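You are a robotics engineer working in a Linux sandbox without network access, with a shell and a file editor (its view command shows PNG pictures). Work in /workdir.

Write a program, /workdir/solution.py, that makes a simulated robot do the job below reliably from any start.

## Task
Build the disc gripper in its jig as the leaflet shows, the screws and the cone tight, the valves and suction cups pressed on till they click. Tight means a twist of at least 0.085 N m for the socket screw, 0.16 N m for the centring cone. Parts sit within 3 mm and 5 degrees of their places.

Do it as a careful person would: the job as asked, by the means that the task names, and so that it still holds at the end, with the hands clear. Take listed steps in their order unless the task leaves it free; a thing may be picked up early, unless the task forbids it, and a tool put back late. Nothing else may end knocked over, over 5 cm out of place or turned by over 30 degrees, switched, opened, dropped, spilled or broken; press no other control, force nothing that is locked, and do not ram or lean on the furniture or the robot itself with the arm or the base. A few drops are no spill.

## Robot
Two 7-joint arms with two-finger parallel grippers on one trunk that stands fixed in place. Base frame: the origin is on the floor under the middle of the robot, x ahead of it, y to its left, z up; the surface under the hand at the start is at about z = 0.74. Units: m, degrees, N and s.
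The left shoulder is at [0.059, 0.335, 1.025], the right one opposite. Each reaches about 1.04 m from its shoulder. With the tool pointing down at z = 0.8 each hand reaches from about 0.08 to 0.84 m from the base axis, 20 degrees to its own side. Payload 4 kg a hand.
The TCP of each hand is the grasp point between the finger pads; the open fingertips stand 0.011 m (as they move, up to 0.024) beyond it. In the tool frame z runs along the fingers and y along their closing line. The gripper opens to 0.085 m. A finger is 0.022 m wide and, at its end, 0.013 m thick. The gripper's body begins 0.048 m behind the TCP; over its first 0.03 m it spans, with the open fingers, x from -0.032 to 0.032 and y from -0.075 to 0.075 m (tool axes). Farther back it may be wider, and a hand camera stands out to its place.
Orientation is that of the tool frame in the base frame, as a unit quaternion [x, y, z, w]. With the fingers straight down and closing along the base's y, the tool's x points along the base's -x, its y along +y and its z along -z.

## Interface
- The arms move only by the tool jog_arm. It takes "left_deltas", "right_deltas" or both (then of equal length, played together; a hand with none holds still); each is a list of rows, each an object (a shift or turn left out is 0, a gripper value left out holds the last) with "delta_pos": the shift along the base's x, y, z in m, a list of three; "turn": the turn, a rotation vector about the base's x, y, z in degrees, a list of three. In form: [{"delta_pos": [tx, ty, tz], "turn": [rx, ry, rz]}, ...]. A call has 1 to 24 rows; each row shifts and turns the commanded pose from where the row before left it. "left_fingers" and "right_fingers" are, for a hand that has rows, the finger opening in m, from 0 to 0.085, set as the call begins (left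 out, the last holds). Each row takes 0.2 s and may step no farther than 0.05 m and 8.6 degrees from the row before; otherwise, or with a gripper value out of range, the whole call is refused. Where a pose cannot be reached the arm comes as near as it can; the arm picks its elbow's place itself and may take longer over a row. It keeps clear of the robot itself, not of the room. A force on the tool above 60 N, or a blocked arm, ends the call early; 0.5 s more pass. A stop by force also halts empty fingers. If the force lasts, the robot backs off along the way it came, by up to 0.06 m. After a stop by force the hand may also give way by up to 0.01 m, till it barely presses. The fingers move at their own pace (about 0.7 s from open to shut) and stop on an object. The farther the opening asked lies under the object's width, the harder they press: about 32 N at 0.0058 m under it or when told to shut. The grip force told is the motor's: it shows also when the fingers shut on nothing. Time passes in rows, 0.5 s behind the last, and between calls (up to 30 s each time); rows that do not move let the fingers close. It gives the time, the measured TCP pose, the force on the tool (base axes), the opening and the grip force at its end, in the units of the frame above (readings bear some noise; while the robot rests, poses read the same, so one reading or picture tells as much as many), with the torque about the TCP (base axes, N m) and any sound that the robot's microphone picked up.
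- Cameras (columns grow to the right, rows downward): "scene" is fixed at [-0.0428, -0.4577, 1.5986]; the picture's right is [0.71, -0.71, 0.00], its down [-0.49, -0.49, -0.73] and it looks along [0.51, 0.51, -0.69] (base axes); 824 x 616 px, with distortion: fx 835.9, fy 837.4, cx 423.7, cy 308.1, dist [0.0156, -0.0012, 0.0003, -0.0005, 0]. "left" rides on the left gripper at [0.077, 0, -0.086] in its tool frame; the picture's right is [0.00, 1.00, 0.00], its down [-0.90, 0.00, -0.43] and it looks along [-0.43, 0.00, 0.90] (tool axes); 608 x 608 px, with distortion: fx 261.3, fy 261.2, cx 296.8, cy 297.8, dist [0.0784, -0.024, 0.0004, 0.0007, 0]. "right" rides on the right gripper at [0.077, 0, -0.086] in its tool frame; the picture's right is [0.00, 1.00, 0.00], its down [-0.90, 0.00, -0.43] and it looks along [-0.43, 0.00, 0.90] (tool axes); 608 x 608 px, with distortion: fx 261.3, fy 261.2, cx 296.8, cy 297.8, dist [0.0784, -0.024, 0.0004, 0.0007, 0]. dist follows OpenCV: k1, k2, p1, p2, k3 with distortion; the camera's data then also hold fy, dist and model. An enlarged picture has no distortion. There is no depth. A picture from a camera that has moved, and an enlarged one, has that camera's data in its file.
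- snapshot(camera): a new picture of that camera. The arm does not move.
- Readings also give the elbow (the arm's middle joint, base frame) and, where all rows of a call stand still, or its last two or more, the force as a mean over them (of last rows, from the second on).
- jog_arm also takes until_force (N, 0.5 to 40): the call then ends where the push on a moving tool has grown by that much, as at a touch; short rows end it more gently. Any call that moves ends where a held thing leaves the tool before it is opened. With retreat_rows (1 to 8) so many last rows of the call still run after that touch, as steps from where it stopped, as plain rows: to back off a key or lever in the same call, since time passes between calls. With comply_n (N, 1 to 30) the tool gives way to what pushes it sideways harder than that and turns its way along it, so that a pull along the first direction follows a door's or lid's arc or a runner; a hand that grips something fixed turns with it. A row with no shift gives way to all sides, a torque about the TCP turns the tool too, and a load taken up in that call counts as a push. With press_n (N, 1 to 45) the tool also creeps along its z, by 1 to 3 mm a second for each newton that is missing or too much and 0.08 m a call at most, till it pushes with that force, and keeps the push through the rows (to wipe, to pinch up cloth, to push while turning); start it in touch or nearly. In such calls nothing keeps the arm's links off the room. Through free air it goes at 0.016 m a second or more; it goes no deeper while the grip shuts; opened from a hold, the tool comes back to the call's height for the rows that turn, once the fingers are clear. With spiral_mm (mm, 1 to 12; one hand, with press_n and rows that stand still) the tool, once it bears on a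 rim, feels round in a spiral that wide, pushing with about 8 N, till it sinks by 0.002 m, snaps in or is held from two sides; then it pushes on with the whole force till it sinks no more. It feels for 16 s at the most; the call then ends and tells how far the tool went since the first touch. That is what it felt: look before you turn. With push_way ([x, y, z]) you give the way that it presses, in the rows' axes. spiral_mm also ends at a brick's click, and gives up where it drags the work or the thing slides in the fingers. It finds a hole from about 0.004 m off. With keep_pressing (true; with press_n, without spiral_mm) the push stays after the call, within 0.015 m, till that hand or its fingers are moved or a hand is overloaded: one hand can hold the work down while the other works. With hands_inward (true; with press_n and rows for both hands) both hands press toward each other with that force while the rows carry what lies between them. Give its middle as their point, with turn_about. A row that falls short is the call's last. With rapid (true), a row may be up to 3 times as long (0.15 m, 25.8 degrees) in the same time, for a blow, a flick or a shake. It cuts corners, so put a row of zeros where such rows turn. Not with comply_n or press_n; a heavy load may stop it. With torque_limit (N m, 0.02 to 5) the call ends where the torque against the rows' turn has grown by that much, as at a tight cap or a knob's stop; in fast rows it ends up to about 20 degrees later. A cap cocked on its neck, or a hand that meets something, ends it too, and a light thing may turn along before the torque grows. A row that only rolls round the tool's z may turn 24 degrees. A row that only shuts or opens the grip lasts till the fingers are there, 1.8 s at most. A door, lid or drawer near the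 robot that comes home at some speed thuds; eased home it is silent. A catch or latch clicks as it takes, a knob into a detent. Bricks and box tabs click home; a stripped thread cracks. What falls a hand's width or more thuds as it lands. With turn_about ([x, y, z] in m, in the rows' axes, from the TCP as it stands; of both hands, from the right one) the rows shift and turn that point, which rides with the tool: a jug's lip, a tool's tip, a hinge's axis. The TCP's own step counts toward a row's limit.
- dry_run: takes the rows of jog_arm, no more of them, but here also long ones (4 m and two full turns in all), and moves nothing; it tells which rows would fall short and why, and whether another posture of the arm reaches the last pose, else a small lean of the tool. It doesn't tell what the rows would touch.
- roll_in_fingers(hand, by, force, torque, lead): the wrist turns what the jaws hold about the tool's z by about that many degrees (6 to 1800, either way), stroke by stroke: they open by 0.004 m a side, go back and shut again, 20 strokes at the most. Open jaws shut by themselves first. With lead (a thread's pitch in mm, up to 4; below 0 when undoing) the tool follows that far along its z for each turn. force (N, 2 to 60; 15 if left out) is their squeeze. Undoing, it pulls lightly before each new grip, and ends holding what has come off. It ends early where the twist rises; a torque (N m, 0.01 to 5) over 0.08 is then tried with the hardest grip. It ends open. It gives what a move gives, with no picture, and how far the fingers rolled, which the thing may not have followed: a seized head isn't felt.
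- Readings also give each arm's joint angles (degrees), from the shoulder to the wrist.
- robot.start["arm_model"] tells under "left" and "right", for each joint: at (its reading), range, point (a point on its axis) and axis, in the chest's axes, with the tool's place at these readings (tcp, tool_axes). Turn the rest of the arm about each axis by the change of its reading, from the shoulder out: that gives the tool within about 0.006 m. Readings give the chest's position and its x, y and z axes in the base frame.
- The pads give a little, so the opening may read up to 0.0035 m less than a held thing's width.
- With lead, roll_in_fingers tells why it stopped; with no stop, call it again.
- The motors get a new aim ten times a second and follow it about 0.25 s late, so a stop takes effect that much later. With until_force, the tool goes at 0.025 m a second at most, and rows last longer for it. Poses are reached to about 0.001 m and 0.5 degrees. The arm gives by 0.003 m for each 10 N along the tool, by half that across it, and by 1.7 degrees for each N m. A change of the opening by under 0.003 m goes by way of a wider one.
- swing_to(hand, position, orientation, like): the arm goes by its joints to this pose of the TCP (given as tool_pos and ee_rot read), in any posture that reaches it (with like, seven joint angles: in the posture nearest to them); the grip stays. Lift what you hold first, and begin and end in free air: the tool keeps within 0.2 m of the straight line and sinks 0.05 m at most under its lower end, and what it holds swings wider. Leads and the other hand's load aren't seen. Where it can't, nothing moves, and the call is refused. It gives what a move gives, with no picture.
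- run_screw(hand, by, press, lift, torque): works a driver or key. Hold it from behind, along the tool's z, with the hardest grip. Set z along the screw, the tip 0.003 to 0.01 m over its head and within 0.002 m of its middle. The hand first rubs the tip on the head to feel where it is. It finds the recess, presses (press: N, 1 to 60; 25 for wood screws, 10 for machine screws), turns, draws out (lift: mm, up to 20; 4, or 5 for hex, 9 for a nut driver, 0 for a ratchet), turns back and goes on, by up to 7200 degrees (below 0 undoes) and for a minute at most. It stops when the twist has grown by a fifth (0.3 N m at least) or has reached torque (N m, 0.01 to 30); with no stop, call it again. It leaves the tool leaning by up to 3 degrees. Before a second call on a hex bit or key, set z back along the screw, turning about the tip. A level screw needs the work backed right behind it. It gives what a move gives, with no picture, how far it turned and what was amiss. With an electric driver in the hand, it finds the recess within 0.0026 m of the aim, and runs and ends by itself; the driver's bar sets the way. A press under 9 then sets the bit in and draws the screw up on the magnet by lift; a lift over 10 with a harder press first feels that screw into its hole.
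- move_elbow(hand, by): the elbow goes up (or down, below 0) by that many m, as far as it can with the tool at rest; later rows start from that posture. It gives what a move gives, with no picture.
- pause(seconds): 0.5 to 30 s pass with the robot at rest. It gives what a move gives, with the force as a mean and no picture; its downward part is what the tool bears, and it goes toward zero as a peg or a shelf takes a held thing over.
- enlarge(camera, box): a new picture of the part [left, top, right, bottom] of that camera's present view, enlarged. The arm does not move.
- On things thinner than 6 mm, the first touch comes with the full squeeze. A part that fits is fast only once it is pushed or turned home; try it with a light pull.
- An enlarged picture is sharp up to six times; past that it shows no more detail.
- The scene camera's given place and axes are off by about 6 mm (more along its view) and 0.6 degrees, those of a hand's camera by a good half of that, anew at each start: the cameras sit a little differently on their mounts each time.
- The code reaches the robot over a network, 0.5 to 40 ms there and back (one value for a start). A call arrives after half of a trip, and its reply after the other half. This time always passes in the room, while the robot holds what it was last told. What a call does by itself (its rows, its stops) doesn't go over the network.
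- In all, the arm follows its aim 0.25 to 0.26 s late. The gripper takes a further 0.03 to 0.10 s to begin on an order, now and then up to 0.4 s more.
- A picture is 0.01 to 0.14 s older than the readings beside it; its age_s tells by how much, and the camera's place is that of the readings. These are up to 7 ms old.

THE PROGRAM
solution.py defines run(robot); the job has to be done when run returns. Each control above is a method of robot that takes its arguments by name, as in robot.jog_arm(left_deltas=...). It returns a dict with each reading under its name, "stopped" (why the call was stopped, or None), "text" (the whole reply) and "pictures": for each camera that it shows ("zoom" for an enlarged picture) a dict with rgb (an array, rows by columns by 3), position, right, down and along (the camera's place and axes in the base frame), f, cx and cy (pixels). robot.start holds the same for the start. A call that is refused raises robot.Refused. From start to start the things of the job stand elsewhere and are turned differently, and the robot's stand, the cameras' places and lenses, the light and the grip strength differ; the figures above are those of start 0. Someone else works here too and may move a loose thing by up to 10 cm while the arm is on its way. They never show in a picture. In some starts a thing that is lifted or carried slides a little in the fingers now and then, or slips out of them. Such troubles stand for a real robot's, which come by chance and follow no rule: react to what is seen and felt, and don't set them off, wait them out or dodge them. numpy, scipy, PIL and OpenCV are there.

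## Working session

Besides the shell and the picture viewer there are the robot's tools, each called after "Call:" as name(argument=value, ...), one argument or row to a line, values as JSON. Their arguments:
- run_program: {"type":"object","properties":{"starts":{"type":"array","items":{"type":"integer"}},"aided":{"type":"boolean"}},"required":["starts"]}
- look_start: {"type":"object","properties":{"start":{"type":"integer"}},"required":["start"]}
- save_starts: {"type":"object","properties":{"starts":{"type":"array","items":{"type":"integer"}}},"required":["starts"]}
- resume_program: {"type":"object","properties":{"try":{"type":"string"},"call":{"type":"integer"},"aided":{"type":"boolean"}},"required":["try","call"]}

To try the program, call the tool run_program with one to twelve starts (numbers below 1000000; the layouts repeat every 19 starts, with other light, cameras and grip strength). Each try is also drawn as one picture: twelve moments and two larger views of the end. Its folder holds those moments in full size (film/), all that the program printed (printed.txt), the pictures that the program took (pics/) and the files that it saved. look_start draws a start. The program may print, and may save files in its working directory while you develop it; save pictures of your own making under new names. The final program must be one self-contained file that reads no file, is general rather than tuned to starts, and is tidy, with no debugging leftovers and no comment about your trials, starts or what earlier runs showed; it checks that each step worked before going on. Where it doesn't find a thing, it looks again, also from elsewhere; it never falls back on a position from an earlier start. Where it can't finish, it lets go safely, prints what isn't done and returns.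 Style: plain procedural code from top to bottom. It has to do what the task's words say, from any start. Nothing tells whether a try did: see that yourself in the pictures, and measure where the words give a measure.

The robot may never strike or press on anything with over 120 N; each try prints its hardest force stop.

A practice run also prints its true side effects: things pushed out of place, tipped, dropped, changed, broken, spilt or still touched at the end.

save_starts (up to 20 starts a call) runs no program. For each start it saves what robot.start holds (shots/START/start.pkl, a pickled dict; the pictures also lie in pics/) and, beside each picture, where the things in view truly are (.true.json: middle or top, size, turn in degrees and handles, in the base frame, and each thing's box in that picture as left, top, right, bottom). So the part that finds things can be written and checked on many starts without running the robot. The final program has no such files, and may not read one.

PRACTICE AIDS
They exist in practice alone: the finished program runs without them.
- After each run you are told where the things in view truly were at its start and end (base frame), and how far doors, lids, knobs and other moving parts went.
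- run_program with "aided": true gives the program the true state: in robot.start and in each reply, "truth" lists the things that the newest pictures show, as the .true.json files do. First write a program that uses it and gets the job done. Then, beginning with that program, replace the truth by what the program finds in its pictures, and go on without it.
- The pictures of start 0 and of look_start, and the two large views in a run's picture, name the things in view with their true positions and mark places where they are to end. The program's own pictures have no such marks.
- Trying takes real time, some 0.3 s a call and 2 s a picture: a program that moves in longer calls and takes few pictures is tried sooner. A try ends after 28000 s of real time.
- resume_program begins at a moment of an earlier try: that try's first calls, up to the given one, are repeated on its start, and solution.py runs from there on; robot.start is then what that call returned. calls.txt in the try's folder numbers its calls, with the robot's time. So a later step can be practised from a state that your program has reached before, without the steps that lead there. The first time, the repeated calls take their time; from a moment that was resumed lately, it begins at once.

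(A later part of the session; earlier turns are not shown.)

```bash
cd /workdir && cat d_log.py lib.py rep.py tr.sh sv.py ed.py x_slide.py st.py lint.py; ls runs | tail -20; nproc; free -g
```

```text
import pickle, time, traceback
np.set_printoptions(precision=2, suppress=True, linewidth=200)
LOG=[]; TR=open('trace.txt','w'); NC=[0]; LAST={}; FITS=[]
def note(*a): print(*a,file=TR,flush=True)
STATE=None
def keep(tag,view,**k):
    ok,j=cv2.imencode('.jpg',view['rgb'],[1,95])
    LOG.append(dict(tag=tag,jpg=j,view={a:view[a] for a in('f','centre','pose')},**k)); return len(LOG)-1
def mm6(d): return np.round(np.array(d)*[1e3,1e3,1e3,1,1,1],1)
def wrapped(f):
    inner=globals()[f.__name__[1:]]; globals()[f.__name__[1:]]=lambda *a,**k:f(inner,*a,**k)
@wrapped
def _command(inner,job,hand,control,doubt=0.01,/,**a):
    try: return inner(job,hand,control,doubt,**a)
    finally:
        r=job.reply; h=hand.side; NC[0]+=1
        ex=[l for l in r['text'].split('\n') if not l.startswith(('left_','right_','chest','t:','left joints','right joints'))]
        ex=[l.replace('the force on the tool changed by as much as was asked; the commanded pose now lies on the row\'s line, as far along as the tool got','TOUCH') for l in ex]
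        op={k:(round(v,4) if isinstance(v,float) else v) for k,v in a.items() if 'deltas' not in k and k not in('hand','push_way','press','lift','by','lead')}
        note(f"#{NC[0]} {r['t']} {h[0]} {control[:4]}",op or '',np.round((tip_of(hand) if hand.part and hand.part.kind.name=='key' else hand.pose[:3,3])*1000,1),f"y{tool_yaw(hand,hand.pose):.0f}",'e',np.round((np.array(r[h+'_tool_pos'])-hand.pose[:3,3])*1e3,1),'F',r[h+'_force'],'T',r[h+'_wrist_torque'],'o',r[h+'_opening'],r[h+'_grasp_force'],ex or '')
@wrapped
def _enlarged(inner,*a): NC[0]+=1; LAST['view']=inner(*a); return LAST['view']
@wrapped
def _see_handle(inner,job,hand):
    r=inner(job,hand); note('  handle',keep('handle',LAST['view'],pose=hand.grip,kind='key'),hand.grip[:3,3]*1e3,'' if r else 'UNSEEN'); return r
@wrapped
def _refine(inner,view,drawing,pose,*a,**k):
    r=inner(view,drawing,pose,*a,**k); FITS.append(r); del FITS[:-20]; LAST.update(view=view,pose=r[0],share=r[1],others=a[1] if len(a)>1 else ()); return r
@wrapped
def _measure(inner,job,hand,thing,*a,**k):
    p=thing.pose; r=inner(job,hand,thing,*a,**k); n=thing.kind.name
    note('  measure',n,keep('m '+n,LAST['view'],pose=LAST['pose'],kind=n,guess=p,hand=hand.pose,opening=hand.opening,things=[(t.kind.name,t.pose) for t in job.things if t is not thing]),mm6(difference(LAST['pose'],p)),(thing.pose[:3,3]*1e3).round(1),round(LAST['share'],2),'' if r else 'UNSEEN'); return r
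@wrapped
def _measure_grip(inner,job,hand,*a,**k):
    p=hand.grip; FITS.clear(); r=inner(job,hand,*a,**k); n=hand.part.kind.name
    if n=='key': return r
    LAST['pose'],LAST['share']=max(FITS,key=lambda f:f[1])
    note('  grip',n,keep('g '+n,LAST['view'],pose=LAST['pose'],kind=n,guess=p,opening=hand.opening),mm6(difference(hand.grip,p)),(LAST['pose'][:3,3]*1e3).round(1),round(LAST['share'],2),'' if r else 'UNSEEN'); return r
@wrapped
def _see_tip(inner,hand,view,reach):
    FITS.clear()
    try: return inner(hand,view,reach)
    finally:
        p,s=max(FITS,key=lambda f:f[1]); note('  tip',keep('tip',view,pose=p,kind='key'),hand.grip[:3,3]*1e3,round(s,2))
@wrapped
def _aim_key(inner,job,hand,screw):
    p=screw.pose
    try: return inner(job,hand,screw)
    finally: note('  head',keep('head',LAST['view'],pose=screw.pose,kind='key'),mm6(difference(screw.pose,p)),(head_of(screw)*1e3).round(1),round(max(f[1] for f in FITS[-9:]),2))
@wrapped
def _take_stock(inner,job,view):
    b=list(job.things); t0=time.process_time(); r=inner(job,view); f=lambda ts:[(t.kind.name,*(t.pose[:2,3]*1e3).round().astype(int).tolist()) for t in ts]
    note('  scan',keep('scan',view,things=[(t.kind.name,t.pose,t.mounted) for t in b]),round(time.process_time()-t0,1),'+',f([t for t in job.things if t not in b]),'-',f([t for t in b if t not in job.things]),'cut',len(r)); return r
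@wrapped
def _far_wall(inner,g):
    r=inner(g); LOG.append(dict(tag='ground',ground=np.packbits(g),wall=r)); return r
@wrapped
def _plan(inner,job,parts,*a):
    t0=time.process_time(); r=inner(job,parts,*a); note('==',parts[0].kind.name,r and (r.hand.side,round(float(r.room)*1e3,1),round(float(r.end_room)*1e3,1),round(180-lean_of(r.grasp))),round(time.process_time()-t0,1)); return r
@wrapped
def _line_up(inner,*a):
    r=inner(*a); LAST['rel']=r[1]; return r
def depth(hand): note('  depth',mm6(difference(hand.pose,LAST['rel'])))
@wrapped
def _lower(inner,job,hand,rel):
    try: inner(job,hand,rel)
    finally: depth(hand)
@wrapped
def _press_home(inner,job,hand):
    try: inner(job,hand)
    finally: depth(hand)
Trouble.__init__=lambda s,m:(Exception.__init__(s,m),note('!! TROUBLE',m))[0]
@wrapped
def _calibrate(inner,job,h): r=inner(job,h); note('  calib',r,round(LAST['share'],2),mm6(difference(h.mount,CAMERA_MOUNT))); return r
_run=run
def run(robot):
    try: _run(robot)
    finally: pickle.dump(LOG,open('log.pkl','wb'))

CK={}
def checkpoint(job,name):
    ix=lambda t:None if t is None else job.things.index(t)
    CK[name]=pickle.dumps(dict(NC=NC[0],wall=job.wall,ground=job.ground,things=[(t.kind.name,t.pose,t.mounted,t.home) for t in job.things],hands=[{**vars(h),'part':ix(h.part)} for h in job.hands])); note('CHECKPOINT',name,NC[0]); pickle.dump(CK,open('ck.pkl','wb'))
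def restore(job):
    import base64,zlib
    d=pickle.loads(zlib.decompress(base64.b64decode(STATE))); NC[0]=d['NC']; job.wall,job.ground=d['wall'],d['ground']; job.things=[Thing(KINDS[a[0]],*a[1:]) for a in d['things']]
    job.hands=[SimpleNamespace(**{**h,'part':None if h['part'] is None else job.things[h['part']]}) for h in d['hands']]
@wrapped
def _tighten(inner,job,*a):
    if 'key' not in CK: checkpoint(job,'key')
    return inner(job,*a)
@wrapped
def _fill(inner,job,name,*a):
    checkpoint(job,name); return inner(job,name,*a)
import pickle,sys,time,glob
from PIL import Image
for f in "p_head.py p_draw.py p_parts.py p_fit.py p_arm.py p_plan.py p_scan.py p_job.py".split(): exec(open(f).read())
exec(open('dv.py').read().split("exec(open(f).read())\n")[1])
def vw(e): return dict(e['view'],rgb=cv2.imdecode(e['jpg'],1))
# rep.py RUN... : anomalies of whole runs
import sys,re,glob
nums=lambda s:[float(x) for x in re.findall(r'-?\d+\.?\d*(?:e-?\d+)?',s)]
for r in sum([sorted(glob.glob(f'runs/{a}*')) for a in sys.argv[1:]],[]):
    try: T=open(r+'/trace.txt').read().split('\n')
    except: continue
    o=[]; t=0; cur=''; strokes=miss=0; low={}; scans=0
    for i,l in enumerate(T):
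        w=l.split()
        if l.startswith('#'):
            t=w[1]; c=w[0]
            if 'spiral' in l: o.append('spiral')
            if 'torque_limit' in l and 'torque_limit' not in T[i-1]: strokes+=1
            if ' swin ' in l: o.append(f'SWING{c}')
            m=re.search(r"heard: ([^']*)",l)
            if m and m.group(1)!='snap': o.append(f'HEARD({m.group(1)}){c}')
            if 'out of reach' in l: o.append(f'OOR{c}')
            m=re.search(r"press_n': (\d+)",l)
            if m and int(m.group(1))>20: o.append('p'+m.group(1))
        elif l.startswith('=='):
            n=nums(l); s=f"|{w[1]}" if w[1]!=cur else '|'; cur=w[1]
            o.append(s+(f"({w[2][2]},room {n[0]},{n[1]},lean {n[2]:.0f})" if len(n)>3 and (min(n[:2])<2 or n[2]) else ' None' if len(n)<3 else ''))
        elif w[:1] in(['measure'],['grip']):
            n=nums(l); k=w[0][0]+w[1]; low[k]=min(low.get(k,9),n[-1])
            if 'UNSEEN' in l or max(map(abs,n[1:4]))>(3 if w[0]=='measure' else 1.8) or w[0]=='grip' and max(map(abs,n[4:7]))>4: o.append(f"{k}:{n[0]:.0f}{n[1:7] if w[0]=='grip' else n[1:4]}{n[-1]}{' UNSEEN' if 'UNSEEN' in l else ''}".replace(' ','').replace('UNSEEN',' UNSEEN'))
        elif w[:1]==['head']: miss+=1; low['head']=min(low.get('head',9),nums(l)[-1])
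        elif w[:1]==['tip']: low['tip']=min(low.get('tip',9),nums(l)[-1]); tipz=nums(l)[3]
        elif w[:1]==['handle'] and ('UNSEEN' in l or abs(nums(l)[3]-101)>4): o.append(l.strip().replace(' ','_'))
        elif w[:1]==['scan']: scans+=1
        elif w[:1]==['calib'] and 'False' in l: o.append(l)
        elif 'TROUBLE' in l: o.append(f'\n  !!{c} {t} {l[11:]}')
    print(r[5:],f't={t} scans {scans} strokes {strokes}/{miss}',' '.join(o)); print('   low:',*[f'{k}={v}' for k,v in low.items() if v<.66])
#!/bin/bash
# tr.sh RUN 'sed range' : compact trace
sed -n "$2p" runs/$1/trace.txt | sed -E "s/ e \[[^]]*\]//; s/ jog_ / /; s/'(left|right)_fingers': /f/; s/'//g; s/until_force: /uf/; s/  +/ /g; s/\[ /[/g; s/stopped in row [0-9]+ \((left|right) hand\): //; s/the commanded pose is now the measured one//; s/the (left|right) tool went since the first touch/went/" | if [ -z "$3" ]; then sed -E 's/ T \[[^]]*\]//'; else cat; fi | cut -c1-${W:-200}
# sv.py RUN:i RUN:j ... : show logged views with overlay
exec(open('lib.py').read())
ims=[]; C={}
for a in sys.argv[1:]:
    if ':' in a: r,a=a.split(':'); L=C.setdefault(r,None) or logs(r); C[r]=L
    e=L[int(a)]; v=vw(e); o=[]
    if 'hand' in e: o=[(KINDS[n].drawing,p) for n,p in e['things'] if np.linalg.norm(p[:2,3]-e['pose'][:2,3])<.13]+[(hand_shapes(e['opening']),e['hand'])]
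    im=overlay(v,[(KEY_TIP if e['tag']=='tip' else SCREW_HEAD if e['tag']=='head' else KINDS[e['kind']].drawing,e['pose'])] if 'pose' in e else [],others=o); cv2.putText(im,f"{r[4:]}:{a} {e['tag']}",(3,20),0,.7,(255,255,0),2); ims.append(im)
c=min(len(ims),3 if len(ims)<7 else 4); show(ims,c,w=450 if c==3 else 340 if c==4 else 600)
def sub(f,a,b,n=1):
    s=open(f).read(); assert a in s,(f,a); assert n==0 or s.count(a)==n,(f,a,s.count(a)); open(f,'w').write(s.replace(a,b))
def between(f,a,b,new):
    s=open(f).read(); i=s.index(a); j=s.index(b,i) if b else len(s); open(f,'w').write(s[:i]+new+s[j:])
def run(robot):
    job = SimpleNamespace(robot=robot, reply=robot.start, things=[], wall=np.zeros((0, 3)), ground=np.zeros(BENCH.shape[:2], bool), last_seen=np.array([0.55, 0, TABLE]), hands=[new_hand(robot.start, side) for side in ("left", "right")])
    try:
        for hand in job.hands:
            move(job, hand, parked(hand), fingers=0.03); calibrate(job, hand)
        for p in [(0.7,-0.25),(0.5,-0.25),(0.7,-0.1)]:
            if not named(job,'rack'): scan(job,p)
        key=named(job,'key')[0]; home=key.pose
        grasp0=[g for g in grasps(key.kind,key.pose,0) if within_reach(hand,g)][0]
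        travel(job,hand,shifted(grasp0,UP*HOVER),0.029)
        for i,(dx,dy) in enumerate([(-3.3,-1.5),(0,0),(3.3,1.5),(-3.3,-1.5),(3.3,0),(-4,0),(0,0),(4,-2),(-4,2),(0,3),(-3,-3),(3,3),(0,0),(-3.3,-1.5)]):
            grasp=shifted(grasp0,np.array([dx,dy,0])*MM)
            move(job,hand,grasp,fingers=.032); set_fingers(job,hand,0); F0=job.reply['right_force'],job.reply['right_wrist_torque']
            s=move(job,hand,shifted(hand.pose,UP*.025),step=.012,**({'until_force':6} if i%2==0 else {}))
            F=job.reply['right_force']
            view=view_of(job,hand,transform(hand.pose,[0.002,0,0.005]),0.052); view['pose']=hand.mount
            note('key',dx,dy,keep('h',view,pose=inverse(grasp)@home,kind='key',opening=hand.opening),F0,s,F,round(hand.pose[2,3]-grasp[2,3],4),hand.opening)
            move(job,hand,grasp,step=.006,until_force=10); set_fingers(job,hand,.032)
    finally: pickle.dump(LOG,open('log.pkl','wb'))
# st.py RUN name -> x_state.py, prints call number
import sys,pickle,base64,zlib
b=pickle.load(open(f'runs/{sys.argv[1]}/ck.pkl','rb'))[sys.argv[2]]; print('call',pickle.loads(b)['NC']); open('x_state.py','w').write('STATE=%r\n'%base64.b64encode(zlib.compress(b)))
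import ast,sys,builtins,symtable
s=open('solution.py').read(); t=symtable.symtable(s,'s','exec'); top={x.get_name() for x in t.get_symbols() if x.is_assigned() or x.is_imported() or x.is_namespace()}
used=set()
def walk(tb):
    for x in tb.get_symbols():
        if x.is_referenced() and (x.is_global() or tb is t):
            used.add(x.get_name())
            if x.get_name() not in top and not hasattr(builtins,x.get_name()): print('UNDEFINED',x.get_name(),'in',tb.get_name())
        if tb is not t and x.is_local() and not x.is_referenced() and not x.is_parameter() and x.get_name()!='_' and not any(c.lookup(x.get_name()).is_free() for c in tb.get_children() if x.get_name() in c.get_identifiers()) and len(sys.argv)>1: print('unused local',x.get_name(),tb.get_name())
    for c in tb.get_children(): walk(c)
walk(t)
if len(sys.argv)>1:
    print('unused:',sorted(top-used-{'run'})); print('long:',[i+1 for i,l in enumerate(s.split('\n')) if len(l)>120], 'lines',s.count('\n'))
exec(compile(s.replace("open('trace.txt','w')","open('/dev/null','w')"),'s','exec'),{'__name__':'__main__'}); print('build ok')
025_start42
025_start44
025_start46
025_start47
026_start42
026_start44
027_start41
027_start42
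028_start57
028_start58
028_start59
028_start60
028_start61
028_start62
028_start63
028_start64
028_start65
028_start66
028_start67
028_start68
2
               total        used        free      shared  buff/cache   available
Mem:               3           0           3           0           0           3
Swap:              0           0           0
```

View /workdir/start0/pics/000_scene.png

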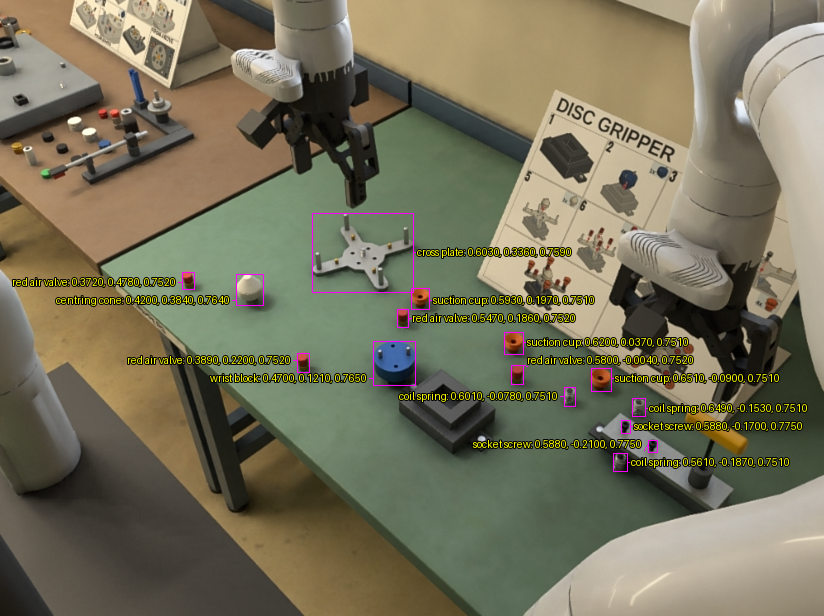

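```bash
cd /workdir && cat dv.py | head -40; grep -n "TROUBLE\|CHECKPOINT\|^==" runs/028_start58/trace.txt | head -30
```

```text
import pickle,sys,time,glob
from PIL import Image
for f in ['p_head.py','p_draw.py','p_fit.py']: exec(open(f).read())
np.set_printoptions(precision=2,suppress=True,linewidth=170)
MOUNT0=pose_of([0.0766,0,-0.0866],np.array([[0,1,0],[-.9026,0,-.4305],[-.4305,0,.9026]]).T)
def mkview(e,mount=MOUNT0):
    c=e['cam']; p,R=e['cmd'][e['h']]
    tool=pose_of(p+0.35*(np.array(e['rd'][e['h']+'_tool_pos'])-p),R)
    return dict(rgb=c['rgb'],f=c['f'],centre=np.array([c['cx'],c['cy']]),pose=tool@mount,tool=tool)
def logs(n): return pickle.load(open(f'runs/{n}/log.pkl','rb'))
def overlay(v,items,scale=1,gamma=0.7,others=()):
    im=(255*(v['rgb']/255.)**gamma).astype(np.uint8)
    im=cv2.resize(im,None,fx=scale,fy=scale,interpolation=cv2.INTER_CUBIC)
    for d,p in items:
        pts,_=seen_edges(v,d,p,others,5/(v['f']*MM/np.linalg.norm(p[:3,3]-v['pose'][:3,3])))
        for u in (project(v,transform(p,pts))+0.5)*scale-0.5: cv2.circle(im,(int(u[0]*16),int(u[1]*16)),10,(255,0,255),-1,cv2.LINE_AA,4)
    return im
def show(ims,cols,out='/tmp/a.png',w=None):
    ims=[cv2.resize(i,(w,w),interpolation=cv2.INTER_AREA) if w else i for i in ims]
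    while len(ims)%cols: ims.append(ims[0]*0)
    Image.fromarray(np.vstack([np.hstack(ims[i:i+cols]) for i in range(0,len(ims),cols)])).save(out)
def tri(obs):
    A=np.zeros((3,3));b=np.zeros(3)
    for v,uv in obs:
        d=unit(ray_to_height(v,uv,0)-v['pose'][:3,3]); M=np.eye(3)-np.outer(d,d); A+=M; b+=M@v['pose'][:3,3]
    return np.linalg.solve(A,b)
31:== block ('left', 18.5, 6.9, 0) 0.2
47:CHECKPOINT plate 44
48:== plate ('left', 50.0, 28.1, 0) 0.1
64:CHECKPOINT screw 58
65:== screw ('right', 2.8, 2.2, 0) 0.4
86:== screw ('right', 2.9, 4.6, 12) 0.4
107:CHECKPOINT key 96
108:== key ('right', 42.3, 50.0, 0) 0.1
176:!! TROUBLE the key finds no recess
216:!! TROUBLE the key has shifted in the fingers
233:!! TROUBLE the key needs a fresh grip
235:== key ('right', 42.3, 50.0, 0) 0.1
437:CHECKPOINT cone 392
438:== cone None 0.1
439:== cone ('left', 19.9, 17.1, 12) 0.3
455:== cone ('right', 20.1, 10.2, 0) 0.3
477:CHECKPOINT valve 427
478:== valve ('left', 14.5, 5.3, 0) 2.3
488:!! TROUBLE the valve has slipped from the fingers
493:== valve ('right', 12.6, 5.3, 0) 2.4
514:== valve ('left', 20.6, 5.3, 0) 1.1
536:== valve ('left', 5.9, 3.4, 24) 2.4
545:!! TROUBLE the left arm does not reach [0.52 0.05 0.81]
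546:== valve ('left', 5.9, 3.4, 24) 2.8
555:!! TROUBLE the left arm does not reach [0.52 0.05 0.81]
556:== valve ('left', 5.9, 3.4, 24) 2.2
565:!! TROUBLE the left arm does not reach [0.52 0.05 0.81]
566:== valve ('left', 5.9, 3.4, 24) 2.9
575:!! TROUBLE the left arm does not reach [0.52 0.05 0.81]
576:== valve ('left', 5.9, 3.4, 24) 2.2
```

```bash
cd /workdir && cat kl.py; python3 kl.py 028_start58 | head -50
```

```text
# compact key log
import sys,re
for r in sys.argv[1:]:
    T=open(f'runs/{r}/trace.txt').read(); T=T[T.index('CHECKPOINT key') if 'CHECKPOINT key' in T else 0:]; T=T.split('CHECKPOINT cone')[0].split('\n'); o=[]
    nums=lambda s:[float(x) for x in re.findall(r'-?\d+\.?\d*',s)]
    for i,l in enumerate(T):
        if l.startswith('  head') and i+2<len(T) and T[i+2].startswith('#'):
            h=nums(l); F=nums(T[i+2].split(' F ')[1]); tip=nums(T[i-1]) if 'tip' in T[i-1] else [0]*5
            o.append(f"[h{h[-2]-800:.1f} d{h[2]:.1f},{h[3]:.1f} x{tip[1]:.1f} F{F[2]:.1f}{'!' if 'torque_limit' not in T[i+3] else ''}]")
        if 'TROUBLE' in l: o.append('\n'+l)
        if 'torque grew' in l: o.append('TQ'+' '.join(f"{nums(m.split(' T ')[1])[2]:.2f}" for m in T[i+1:i+16] if ' T ' in m and abs(nums(m.split(' T ')[1])[2])>.05))
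        if "'until_force': 4" in l and i+1<len(T) and 'plate' in T[i+1]: o.append(f"\nG plate {nums(T[i+1])[-2]-800:.1f} tipz {nums(next((m for m in T[i:] if m.startswith('  tip')),'0 0 0 0'))[3]:.1f}")
    print(r,*o)
028_start58 
G plate 3.0 tipz 100.2 [h23.0 d-0.5,0.0 x-1.9 F3.4] [h22.5 d1.1,0.0 x-1.9 F3.3] [h22.0 d0.1,0.0 x-0.7 F12.0!] [h22.0 d-1.0,-0.0 x-0.7 F6.3!] [h22.0 d1.1,0.0 x-1.6 F11.8!] [h22.0 d0.2,0.0 x-1.6 F7.7!] [h22.0 d-0.1,0.0 x-1.6 F10.0!] 
!! TROUBLE the key finds no recess 
G plate 3.5 tipz 103.5 [h22.0 d0.6,0.0 x-3.0 F7.4!] [h22.0 d-0.9,0.0 x-1.9 F7.6!] [h22.0 d0.5,-0.0 x-2.4 F11.4!] [h22.0 d0.2,0.0 x-2.4 F4.7] 
!! TROUBLE the key has shifted in the fingers 
!! TROUBLE the key needs a fresh grip 
G plate 4.0 tipz 101.6 [h22.0 d-1.3,0.0 x-3.4 F1.7] [h21.2 d-0.0,0.0 x-3.4 F2.3] [h20.4 d1.1,0.0 x-3.4 F-0.6] [h18.8 d0.1,0.0 x-3.4 F3.4] [h18.3 d-1.2,-0.0 x-3.4 F3.2] TQ0.14 0.13 0.14 0.12 0.16 
G plate 3.2 tipz 101.5 [h23.6 d0.4,0.0 x-3.5 F3.9] [h23.3 d-0.7,0.0 x-3.4 F1.7] [h22.5 d0.3,0.0 x-3.4 F3.3] [h22.0 d0.6,-0.0 x-3.3 F1.6] [h21.2 d-0.0,-0.0 x-3.3 F3.3] [h20.7 d0.4,-0.0 x-3.3 F1.3] [h19.8 d-0.4,-0.0 x-3.3 F2.2] [h19.0 d-0.3,-0.0 x-3.4 F2.0] [h18.3 d-1.1,-0.0 x-3.3 F1.2] TQ0.14 0.13 0.12 0.11 0.13 0.22
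```

```bash
cd /workdir && W=170 ./tr.sh 028_start58 '31,63'; W=170 ./tr.sh 028_start58 '118,150' T; ls runs/028_start58 runs/028_start58/film; cat runs/028_start58/printed.txt | head -30
```

```text
== block (left, 18.5, 6.9, 0) 0.2
#31 75.8 l {f0.069} [541.5 96.9 825.8] y214 F [0.1, 0.1, 0.7] o 0.0692 0.1 
 measure block 12 [1.1 -0.5 -0.6 -0. 0.1 -0.2] [541.6 96. 739.4] 0.9 
#33 77.3 l [541.6 96. 825.8] y214 F [-0.6, -0.2, -0.3] o 0.0692 0.0 
#34 79.6 l {uf6} [541.7 95.6 780.6] y214 F [0.5, 0.5, -0.7] o 0.0692 0.0 
#35 81.3 l {f0.0} [541.7 95.6 780.6] y214 F [-0.2, 0.5, -0.8] o 0.0556 21.5 
#36 83.0 l [541.7 95.6 825.6] y214 F [0.3, 0.0, -1.7] o 0.0556 21.6 
#37 86.6 l [537.8 -11.3 860.5] y150 F [0.0, 0.1, -2.1] o 0.0556 21.5 
 grip block 13 [0.4 -0.1 0.5 0.3 0.3 -0.1] [0.4 -0.1 41.5] 0.89 
 measure jig 14 [-0.4 -0.4 -1.5 0.1 0. 0.1] [568.5 -29.3 738.5] 0.74 
#40 92.3 l [568.4 -28.4 830. ] y150 F [-0.7, 0.7, -1.9] o 0.0556 21.8 
#41 96.1 l {uf8} [568.4 -29.2 806.4] y150 F [-0.5, 0.6, -0.5] o 0.0556 21.7 [TOUCH]
 depth [0. 0. 1.3 -0. -0. -0. ]
#42 97.9 l {f0.064} [568.4 -29.2 806.4] y150 F [-0.1, 0.5, 0.1] o 0.0638 0.0 
#43 99.6 l [568.4 -29.2 851.4] y150 F [-0.5, -1.0, -0.3] o 0.0638 0.1 
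 measure block 15 [-0.7 -0.2 1.2 0. 0.1 0.1] [567.8 -29.5 764.7] 0.95 
CHECKPOINT plate 44
== plate (left, 50.0, 28.1, 0) 0.1
#45 103.5 l {f0.081} [555.4 341.5 804. ] y96 F [-0.2, -0.6, -1.0] o 0.0813 0.0 
 measure plate 16 [2.5 0.1 0.1 -0. 0. 2.2] [558.8 342.3 740.1] 0.93 
#47 106.1 l [558.8 342.3 804. ] y99 F [-0.9, -0.3, 0.1] o 0.0813 0.1 
#48 108.4 l {uf6} [559.3 341.9 759.7] y99 F [0.0, 0.4, 0.0] o 0.0813 0.1 
#49 110.1 l {f0.0} [559.3 341.9 759.7] y99 F [-1.5, 0.6, 0.5] o 0.0679 21.8 
#50 111.8 l [559.3 341.9 804.7] y99 F [0.5, -0.9, -1.6] o 0.0679 21.6 
#51 116.8 l [607.6 -29.5 878.1] y0 F [0.7, 0.7, -2.2] o 0.0679 21.6 
 grip plate 17 [0.1 -0. 0.1 -0.3 -0.2 0.4] [0.1 -0. 19.6] 0.91 
 measure block 18 [0.4 -1.4 0.2 -0.1 -0.1 -0. ] [568.2 -30.9 764.9] 0.95 
#54 123.5 l [569.1 -30.7 841.5] y0 F [-0.1, 0.3, -3.1] o 0.0679 21.3 
#55 126.8 l {uf8} [568.4 -30.8 818.5] y0 F [-1.0, 0.2, 4.8] o 0.0679 21.5 
 depth [0. 0. -4. 0. -0. 0.]
#56 129.0 l {f0.076} [568.4 -30.8 818.5] y0 F [-0.5, -0.4, -1.2] o 0.0768 0.0 
#57 130.7 l [568.4 -30.8 863.5] y0 F [0.2, 0.9, -0.9] o 0.0768 0.1 
 measure plate 19 [0.1 0.2 -0.2 -0. -0. -0. ] [568.3 -30.7 802.6] 0.92 
 measure plate 30 [-0.8 0.6 0.7 -0.1 -0.1 0. ] [567.8 -30.9 803.5] 0.89 
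 tip 31 [-1.82 -0.67 100.01] 0.85
#108 261.7 r [547.3 -10.4 831.5] y-10 F [0.2, -0.2, -0.6] T [-0.03, 0.03, 0.0] o 0.0158 21.6 
#109 265.1 r {uf4} [546.9 -10. 811.2] y-10 F [-0.1, -0.4, -0.3] T [-0.03, 0.0, 0.01] o 0.0158 22.1 [TOUCH]
 measure plate 32 [-0.5 0.2 -0.4 -0.1 -0.1 0. ] [567.4 -30.8 803. ] 0.91 
#111 270.6 r [547. -10. 831.] y-10 F [-0.6, -0.2, -0.8] T [0.01, 0.04, 0.01] o 0.0158 21.8 
#112 272.9 r [576.1 -6.6 827.3] y30 F [-1.4, 1.1, -0.5] T [0.01, 0.0, 0.0] o 0.0158 21.6 
 tip 33 [-1.87 -0.41 100.22] 0.93
 head 34 [-0.7 -0.5 0. -0. 0.2 -174.2] [567.9 -11.8 823. ] 0.84
#114 275.0 r [567.9 -11.8 825. ] y36 F [0.7, 0.1, 0.0] T [-0.01, 0.01, 0.0] o 0.0158 21.8 
#115 277.5 r [567.9 -11.8 817.6] y36 F [0.5, -0.2, 3.4] T [-0.01, 0.03, -0.02] o 0.0158 22.1 
#116 283.0 r {torque_limit: 0.1} [567.4 -10.7 818.8] y-144 F [1.3, 2.3, 2.4] T [0.23, -0.04, 0.01] o 0.0158 21.8 
#117 287.3 r {torque_limit: 0.1} [567.8 -10.7 818.9] y-278 F [0.1, 1.9, 2.6] T [0.18, 0.02, 0.01] o 0.0158 21.5 
#118 288.1 r [567.8 -10.7 818.9] y-274 F [0.0, 1.9, 2.3] T [0.2, 0.03, -0.02] o 0.0158 22.0 
#119 289.6 r [567.8 -10.7 828.9] y-274 F [-0.6, 0.3, 0.0] T [0.03, -0.01, -0.01] o 0.0158 21.5 
#120 294.9 r [570.5 -11.7 827.2] y-86 F [0.7, 1.0, -0.2] T [-0.02, -0.04, 0.03] o 0.0158 21.7 
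#121 298.6 r [575.2 -9. 824.7] y21 F [0.0, 0.8, -0.6] T [0.03, 0.0, 0.02] o 0.0158 21.4 
 tip 35 [-1.88 -0.19 100.22] 0.97
 head 36 [-0.6 1.1 0. 0. 0. -48.9] [567.3 -10.7 822.5] 0.84
#123 300.9 r [567.3 -10.7 824.5] y33 F [-0.5, 0.6, -0.3] T [-0.02, 0.04, -0.03] o 0.0158 21.5 
#124 303.4 r [567.3 -10.7 817.1] y33 F [-0.1, -0.9, 3.3] T [-0.03, 0.05, 0.0] o 0.0158 21.7 
#125 308.9 r {torque_limit: 0.1} [567.8 -11.1 818.3] y-145 F [0.4, -0.5, 2.8] T [0.1, -0.12, -0.02] o 0.0158 21.5 
#126 313.2 r {torque_limit: 0.1} [567.9 -11.3 818. ] y-278 F [-0.3, -0.9, 2.1] T [-0.02, -0.07, -0.01] o 0.0158 21.5 
#127 314.0 r [567.9 -11.3 818. ] y-274 F [0.4, -0.8, 2.2] T [-0.05, -0.08, -0.02] o 0.0158 21.9 
#128 315.5 r [567.9 -11.3 828. ] y-274 F [0.1, -0.4, -0.5] T [0.01, 0.05, -0.01] o 0.0158 21.9 
#129 320.8 r [570.8 -10.7 825.5] y-86 F [-0.4, 0.0, 1.5] T [0.03, 0.06, 0.0] o 0.0158 22.0 
#130 324.6 r [575.5 -6.5 822.6] y22 F [-0.2, -0.3, 0.2] T [0.01, -0.02, -0.01] o 0.0158 21.3 
 tip 37 [-0.73 0.01 100.24] 0.98
#132 327.2 r [575.3 -10.9 826.4] y-6 F [0.4, 0.3, -0.2] T [-0.01, 0.02, 0.0] o 0.0158 21.8 
 tip 38 [-0.68 0.03 100.24] 0.95
 head 39 [0.6 0.1 0. 0. 0. -28.8] [567.9 -10.6 822. ] 0.79
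#134 329.2 r [567.9 -10.6 824. ] y-7 F [0.8, 0.4, 2.2] T [-0.02, -0.06, 0.0] o 0.0158 21.8 
#135 331.7 r [567.3 -9.5 823.2] y-6 F [-0.9, -0.5, 12.0] T [-0.09, 0.02, 0.03] o 0.0158 21.7 
runs/028_start58:
calls.txt
ck.pkl
film
film.png
log.pkl
pics
printed.txt
solution.py
trace.txt

runs/028_start58/film:
00_0s.png
01_58s.png
02_98s.png
03_156s.png
04_255s.png
05_358s.png
06_555s.png
07_727s.png
08_904s.png
09_1182s.png
10_1381s.png
11_1698s.png
Trying again, as the key finds no recess.
Trying again, as the key has shifted in the fingers.
Trying again, as the key needs a fresh grip.
Trying again, as the valve has slipped from the fingers.
Trying again, as the left arm does not reach [0.52 0.05 0.81].
Trying again, as the left arm does not reach [0.52 0.05 0.81].
Trying again, as the left arm does not reach [0.52 0.05 0.81].
Trying again, as the left arm does not reach [0.52 0.05 0.81].
Trying again, as the left arm does not reach [0.52 0.05 0.81].
Trying again, as the left arm does not reach [0.52 0.05 0.81].
Trying again, as the left arm does not reach [0.52 0.05 0.81].
Trying again, as the valve is not where it was.
Trying again, as the left arm does not reach [0.61 0.05 0.81].
Trying again, as the left arm does not reach [0.61 0.05 0.81].
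Stopped, as a step keeps failing. Still to do: press the valves on; set the springs on the posts; press the cups on.
```

```bash
cd /workdir && W=170 ./tr.sh 028_start58 '150,240' T | grep -v "^ tip" | cut -c1-130; grep -n "measure plate" runs/028_start58/trace.txt | cut -c1-140 | tail -22
```

```text
#135 331.7 r [567.3 -9.5 823.2] y-6 F [-0.9, -0.5, 12.0] T [-0.09, 0.02, 0.03] o 0.0158 21.7 
#136 333.2 r [567.1 -12.2 826. ] y-6 F [-1.1, 1.3, -0.2] T [0.04, 0.04, -0.02] o 0.0158 21.9 
#137 334.4 r [576.4 -10.9 825.5] y-7 F [-0.6, 0.3, -0.5] T [-0.01, 0.03, -0.04] o 0.0158 21.4 
 head 41 [-0.2 -1. -0. 0. 0. -0.2] [567.7 -11.6 822. ] 0.79
#139 336.4 r [567.7 -11.6 824. ] y-7 F [3.1, -0.5, 2.3] T [0.01, -0.34, 0.0] o 0.0158 22.1 
#140 338.9 r [570.9 -11.1 821.8] y-7 F [4.3, -1.2, 6.3] T [-0.08, -0.26, 0.0] o 0.0158 21.8 
#141 340.4 r [568.6 -11.7 825.1] y-7 F [2.6, -0.1, -0.6] T [-0.03, -0.26, 0.0] o 0.0158 21.8 
#142 341.6 r [575.2 -11.6 825.8] y-7 F [0.3, -0.6, -0.7] T [0.01, 0.01, 0.02] o 0.0158 21.9 
 head 43 [0.3 1.1 0. 0. 0. 0.8] [568. -10.5 822. ] 0.81
#144 343.4 r [568. -10.5 824. ] y-6 F [1.0, 0.0, 2.5] T [-0.03, -0.04, -0.02] o 0.0158 21.9 
#145 346.0 r [568.5 -10. 823.9] y-6 F [-1.1, -1.2, 11.8] T [-0.11, 0.04, 0.02] o 0.0158 22.0 
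#146 347.5 r [567.4 -10.3 825.4] y-6 F [-0.3, 0.2, -1.3] T [-0.01, -0.02, 0.01] o 0.0158 21.7 
#147 348.6 r [575.7 -12.1 826.4] y-6 F [1.1, -0.5, 0.1] T [-0.02, -0.01, -0.02] o 0.0158 21.8 
 head 45 [-0.8 0.2 0. 0. 0. -0.7] [567.2 -10.3 822. ] 0.78
#149 351.0 r [567.2 -10.3 824. ] y-7 F [0.2, -1.3, -0.3] T [-0.08, -0.01, 0.0] o 0.0158 21.4 
#150 353.5 r [568. -9.9 821.4] y-7 F [-1.2, -2.0, 7.7] T [-0.18, 0.18, -0.01] o 0.0158 21.6 
#151 355.1 r [567.9 -9.7 828.4] y-7 F [-0.8, 0.0, 0.1] T [-0.01, 0.0, -0.03] o 0.0158 21.8 
#152 356.2 r [575.1 -11.3 825.9] y-7 F [0.7, -0.3, -0.3] T [0.02, 0.0, 0.02] o 0.0158 21.8 
 head 47 [2.7 -0.1 0. 0. 0. -1.3] [569.9 -10.4 822. ] 0.73
#154 358.0 r [569.9 -10.4 824. ] y-8 F [3.3, -0.6, -0.7] T [-0.01, -0.29, -0.02] o 0.0158 21.9 
#155 360.5 r [573. -11.5 820.6] y-8 F [2.5, -1.6, 10.0] T [-0.13, -0.23, -0.02] o 0.0158 21.7 
#156 362.1 r [571.3 -11.5 821.7] y-8 F [2.3, -0.3, -0.5] T [-0.02, -0.3, -0.01] o 0.0158 22.0 
!! TROUBLE the key finds no recess
#157 364.0 r [570.9 -10.1 867.3] y-8 F [-0.1, 0.3, -1.0] T [-0.02, -0.03, -0.01] o 0.0158 21.6 
 handle 48 [-2.92 0. 104.53] 
#159 365.6 r [549.5 -7.9 846. ] y-9 F [-0.8, 0.2, -0.5] T [-0.02, 0.02, 0.01] o 0.0158 21.9 
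 measure plate 49 [2.6 2. 0.7 -0.1 -0.2 0.1] [569.9 -28.7 803.7] 0.91 
#162 372.0 r [552. -5.9 831.6] y-9 F [0.9, -0.4, -0.9] T [-0.05, 0.02, 0.03] o 0.0158 22.2 
#163 375.5 r {uf4} [552. -5.9 810.3] y-9 F [-0.5, 0.5, 1.3] T [0.02, -0.01, -0.03] o 0.0158 21.7 [TOUCH]
 measure plate 51 [-1.3 -0.6 -0.2 -0. -0. -0. ] [568.6 -29.4 803.5] 0.91 
#165 381.3 r [551.7 -5.8 831.3] y-9 F [-1.8, -0.2, -0.4] T [-0.01, 0.0, 0.0] o 0.0158 21.8 
#166 383.1 r [577.8 -11.6 825.8] y-8 F [0.1, 0.4, -0.1] T [-0.01, 0.02, -0.03] o 0.0158 22.1 
 head 53 [-0.7 0.6 0. 0. 0. 2. ] [569.2 -9.8 822. ] 0.79
#168 385.4 r [569. -10.5 823.8] y-6 F [-0.4, 0.0, -0.5] T [-0.01, 0.01, 0.03] o 0.0158 21.8 
#169 387.9 r [568.3 -9.4 822. ] y-6 F [-0.8, -0.9, 7.4] T [-0.11, 0.12, -0.01] o 0.0158 21.1 
#170 389.4 r [567. -10.2 825.8] y-6 F [-0.4, -0.9, 0.1] T [0.0, 0.03, -0.03] o 0.0158 21.5 
#171 390.6 r [577.6 -12. 825.9] y-6 F [0.2, 0.2, 0.3] T [0.0, 0.0, -0.03] o 0.0158 21.9 
 head 55 [-1.5 -0.9 0. 0. 0. -0.9] [567.7 -10.8 822. ] 0.78
#173 392.8 r [567.7 -10.8 824. ] y-7 F [3.5, 0.8, 2.1] T [0.04, -0.31, 0.0] o 0.0158 21.9 
#174 395.3 r [572.6 -9.2 822.7] y-7 F [2.8, -0.1, 7.6] T [-0.12, -0.26, 0.01] o 0.0158 21.9 
#175 396.8 r [570. -9.8 824.2] y-7 F [3.2, 0.3, -1.7] T [0.03, -0.28, 0.0] o 0.0158 21.9 
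#176 397.9 r [574.5 -11.8 825.9] y-7 F [0.2, -0.6, 0.2] T [-0.04, 0.01, -0.02] o 0.0158 21.9 
 head 57 [0.5 0.5 -0. 0. 0. 0.3] [568.2 -10.3 822. ] 0.8
#178 399.8 r [568.2 -10.3 824. ] y-7 F [-0.1, 1.0, 0.1] T [-0.03, -0.01, 0.01] o 0.0158 21.6 
#179 402.3 r [568.5 -9.4 825.2] y-7 F [-0.3, 0.5, 11.4] T [-0.04, 0.05, 0.03] o 0.0158 22.2 
#180 403.8 r [568.7 -8.6 828. ] y-7 F [-0.7, 0.1, -1.4] T [-0.03, 0.02, -0.01] o 0.0158 22.5 
#181 405.0 r [575.4 -12.1 824.2] y-7 F [0.4, 0.3, 0.6] T [0.01, 0.0, -0.01] o 0.0158 21.6 
 head 59 [0.2 0.2 0. 0. 0. -0.4] [568.5 -10.1 822. ] 0.81
#183 407.6 r [568.5 -10.1 824. ] y-7 F [2.3, -0.6, 0.2] T [-0.07, -0.28, 0.03] o 0.0158 21.9 
#184 410.1 r [572.2 -11.8 822.1] y-7 F [3.3, -1.3, 4.7] T [-0.13, -0.3, 0.01] o 0.0158 21.6 
#185 415.6 r {torque_limit: 0.1} [568.6 -10.1 820.2] y-183 F [-2.7, -0.1, 5.4] T [-0.1, 0.25, -0.01] o 0.0158 21.5 
#186 418.9 r {torque_limit: 0.1} [569.4 -10.7 817.2] y-278 F [0.6, 2.0, -0.5] T [0.24, -0.15, 0.0] o 0.0158 21.9 
#187 419.6 r [569.4 -10.7 817.2] y-274 F [2.4, 1.9, 0.2] T [0.22, -0.14, -0.01] o 0.0158 21.7 
#188 421.1 r [569.4 -10.7 827.2] y-274 F [-0.7, -0.5, -0.4] T [0.03, -0.03, 0.01] o 0.0158 22.4 
#189 426.5 r [572.4 -12.1 827.3] y-87 F [-0.1, -1.0, -0.7] T [-0.03, 0.0, 0.01] o 0.0158 21.6 
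#190 430.2 r [574.6 -8.2 827. ] y20 F [0.8, -0.3, -0.7] T [0.05, 0.0, 0.0] o 0.0158 22.0 
!! TROUBLE the key has shifted in the fingers
 head 61 [0. 0. 0. 0. 0. 0.] [568.5 -10.1 822. ] 0.27
#192 432.4 r [574.6 -8.2 872. ] y20 F [-0.1, 0.1, 0.0] T [0.01, 0.01, 0.04] o 0.0158 22.1 
 handle 62 [-13.83 0. 107.7 ] 
 handle 63 [-13.68 0. 107.72] 
#195 438.5 r [633.3 -220.1 847.5] y-164 F [0.4, 0.3, -0.8] T [0.02, 0.01, 0.01] o 0.0158 21.5 
#196 442.4 r [687.1 -322.3 819.9] y-270 F [0.6, -0.4, -0.7] T [-0.03, 0.0, 0.0] o 0.0158 21.8 
 handle 64 [-9.48 0. 106.42] 
 measure rack 66 [1.6 -0.8 1.4 -0. -0. -0.2] [688.3 -325.1 741.4] 0.82 
#200 444.5 r [688.3 -325. 821.4] y-270 F [-0.3, 0.2, 0.3] T [0.02, 0.02, -0.03] o 0.0158 21.4 
#201 449.8 r {uf8} [688.2 -325.4 773.7] y-270 F [0.4, -0.4, -0.9] T [-0.02, -0.03, 0.01] o 0.0158 22.1 
#202 452.5 r {uf8} [688.2 -325.4 764.9] y-270 F [-0.5, 0.3, 0.3] T [0.02, 0.03, -0.02] o 0.0158 21.5 [TOUCH]
 depth [0.1 -0.3 -1.5 -0.1 0.1 -0.1]
#203 454.2 r {f0.024} [688.4 -324.6 871.7] y-270 F [0.2, 0.1, 0.0] T [-0.01, 0.01, -0.01] o 0.0237 0.1 
#204 455.9 r [688.4 -324.6 916.7] y-270 F [-0.3, -0.9, -1.1] T [-0.01, 0.0, 0.01] o 0.0237 0.0 
 measure key 67 [-0.9 -1.1 -2.7 -0. 0. 0.1] [687.5 -327.3 766.4] 0.92 
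!! TROUBLE the key needs a fresh grip
#206 458.7 r [688.4 -324.6 961.7] y-270 F [0.1, 0.5, 0.3] T [-0.01, -0.01, 0.0] o 0.0237 0.0 
== key (right, 42.3, 50.0, 0) 0.1
#207 460.5 r {f0.029} [687.7 -326.7 912.3] y-270 F [0.0, 0.5, -0.1] T [0.0, 0.01, -0.04] o 0.0283 0.1 
 measure key 68 [0.1 1.2 -2.7 -0. 0. -0.1] [687.6 -327.6 766.4] 0.98 
#209 462.0 r [687.6 -327.6 912.3] y-270 F [-0.3, -0.1, 1.0] T [0.03, 0.02, 0.0] o 0.0283 0.1 
#210 464.3 r {uf6} [687.6 -327.6 867.4] y-270 F [1.1, -0.3, 0.4] T [0.01, 0.01, -0.03] o 0.0283 0.1 
#211 466.1 r {f0.0} [687.6 -327.6 867.4] y-270 F [0.3, -1.1, -0.6] T [-0.01, 0.01, -0.01] o 0.0158 21.7 
50:  measure plate 16 [ 2.5  0.1  0.1 -0.   0.   2.2] [558.8 342.3 740.1] 0.93 
63:  measure plate 19 [ 0.1  0.2 -0.2 -0.  -0.  -0. ] [568.3 -30.7 802.6] 0.92 
78:  measure plate 22 [ 1.1 -0.6  0.8  0.2  0.   0.1] [569.3 -31.3 803.4] 0.91 
99:  measure plate 26 [-0.7 -0.2 -0.7  0.   0.  -0.1] [568.6 -31.5 802.8] 0.91 
118:  measure plate 30 [-0.8  0.6  0.7 -0.1 -0.1  0. ] [567.8 -30.9 803.5] 0.89 
122:  measure plate 32 [-0.5  0.2 -0.4 -0.1 -0.1  0. ] [567.4 -30.8 803. ] 0.91 
180:  measure plate 49 [ 2.6  2.   0.7 -0.1 -0.2  0.1] [569.9 -28.7 803.7] 0.91 
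184:  measure plate 51 [-1.3 -0.6 -0.2 -0.  -0.  -0. ] [568.6 -29.4 803.5] 0.91 
245:  measure plate 70 [-0.2 -1.1  0.1 -0.   0.   0.1] [568.4 -30.4 803.6] 0.91 
249:  measure plate 72 [-1.3 -0.2  0.4  0.   0.1 -0.3] [567.2 -30.6 804. ] 0.91 
313:  measure plate 86 [ 0.6  1.  -0.4 -0.  -0.   0.1] [567.7 -29.6 803.6] 0.87 
317:  measure plate 88 [-0.5  0.1 -0.4  0.   0.1 -0.2] [567.2 -29.5 803.2] 0.87 
468:  measure plate 121 [ 1.1 -1.6  0.2  0.2  0.1 -1.1] [568.3 -31.1 803.4] 0.91 
505:  measure plate 127 [-0.   0.7 -1.  -0.  -0.1  2.6] [568.2 -30.4 802.5] 0.91 
527:  measure plate 131 [-1.1  0.6  1.   0.   0.  -0.9] [567.2 -29.8 803.4] 0.9 
```

```bash
cd /workdir && python3 sv.py 028_start58:34 36 39 41 43 45 47 49
```

```text
(no output)
```

View /tmp/a.png

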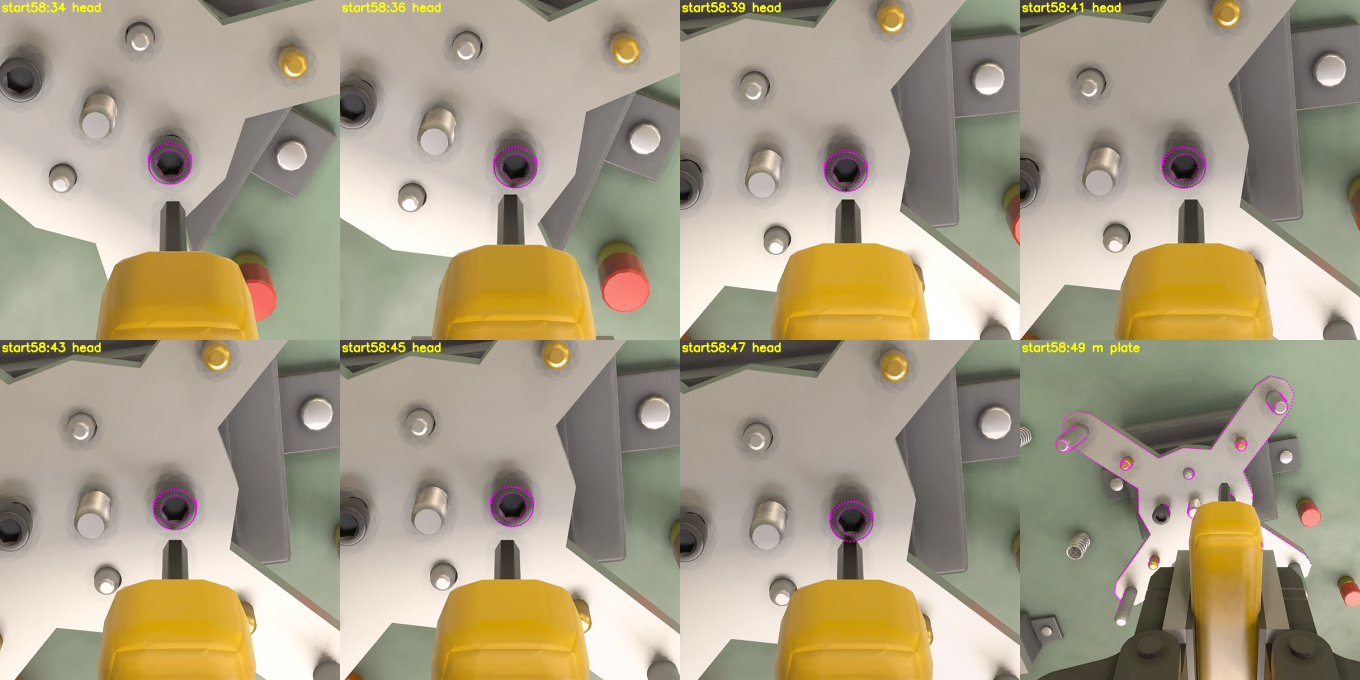

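```bash
cd /workdir && for r in runs/0*; do f=$r/trace.txt; [ -f $f ] || continue; grep -n "has slipped" $f | cut -d: -f1 | while read n; do echo "-- $r $n"; W=210 ./tr.sh ${r#runs/} "$((n-2)),$((n+1))"; done; done | tail -50
```

```text
-- runs/025_start44 61
 grip plate 20 [-1.4 -0.1 1. -0.1 -0.1 -0.1] [-1.4 -0.1 20.5] 0.91 
#56 126.2 l [535.1 252.4 805.5] y27 F [0.0, 0.0, -1.9] o 0.0678 32.9 
!! TROUBLE the plate has slipped from the fingers
#57 128.2 l [527.8 177. 842.4] y19 F [-0.6, -0.2, 0.4] o 0.0178 1.7 [the held thing left the tool; ]
-- runs/028_start58 488
#435 1143.6 l {f0.0} [450.4 109.6 769.7] y30 F [0.6, 0.0, 0.6] o 0.0149 21.2 
#436 1145.4 l [450.4 109.6 814.7] y30 F [-0.5, 0.1, -0.4] o 0.0149 22.0 
!! TROUBLE the valve has slipped from the fingers
#437 1149.1 l [476.5 65.7 890.3] y68 F [-1.2, -0.5, -0.5] o 0.0002 17.8 [heard: thud, the held thing left the tool; ]
-- runs/028_start61 467
 grip spring 109 [-0.4 -0. -0.2 -0. -2. 0. ] [0.5 -0. 26.6] 0.7 
 measure plate 110 [-1.4 1.3 -1.9 0. 0. 0.3] [517.4 70.5 802.4] 0.95 
!! TROUBLE the spring has slipped from the fingers
#414 1135.6 r [464.1 121.6 886.2] y-210 F [0.3, -0.5, -1.1] o 0.0 15.9 [heard: thud, the held thing left the tool; ]
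-- runs/028_start63 521
#461 1239.0 r {f0.0} [533.2 -365. 768. ] y-270 F [-0.8, 0.4, 0.0] o 0.0132 36.6 
#462 1240.7 r [533.2 -365. 813. ] y-270 F [0.4, 0.5, -0.6] o 0.0132 37.0 
!! TROUBLE the spring has slipped from the fingers
#463 1244.9 r [460.6 -150.8 877.6] y-243 F [-1.4, 3.7, 0.5] o 0.0 30.1 [heard: thud, the held thing left the tool; ]
-- runs/028_start63 555
#491 1301.8 r {f0.0} [493.1 -248.1 768.7] y-45 F [0.2, 0.5, 0.3] o 0.0141 36.3 
#492 1303.5 r [493.1 -248.1 813.7] y-45 F [1.0, 0.2, 0.5] o 0.0141 37.6 
!! TROUBLE the spring has slipped from the fingers
#493 1306.4 r [490.9 -169.3 849.7] y-103 F [0.7, 0.3, 0.1] o 0.0 29.3 [the held thing left the tool; ]
-- runs/028_start64 55
#49 120.5 r {f0.0} [762. -35.3 761.9] y-179 F [0.0, -0.3, 0.5] o 0.0682 25.6 
#50 122.2 r [762. -35.3 806.9] y-179 F [-0.3, 0.8, -2.7] o 0.0682 25.2 
!! TROUBLE the plate has slipped from the fingers
#51 125.6 r [697.3 -33.5 878. ] y-219 F [-0.7, 1.5, -0.4] o 0.0 15.0 [the held thing left the tool; ]
```

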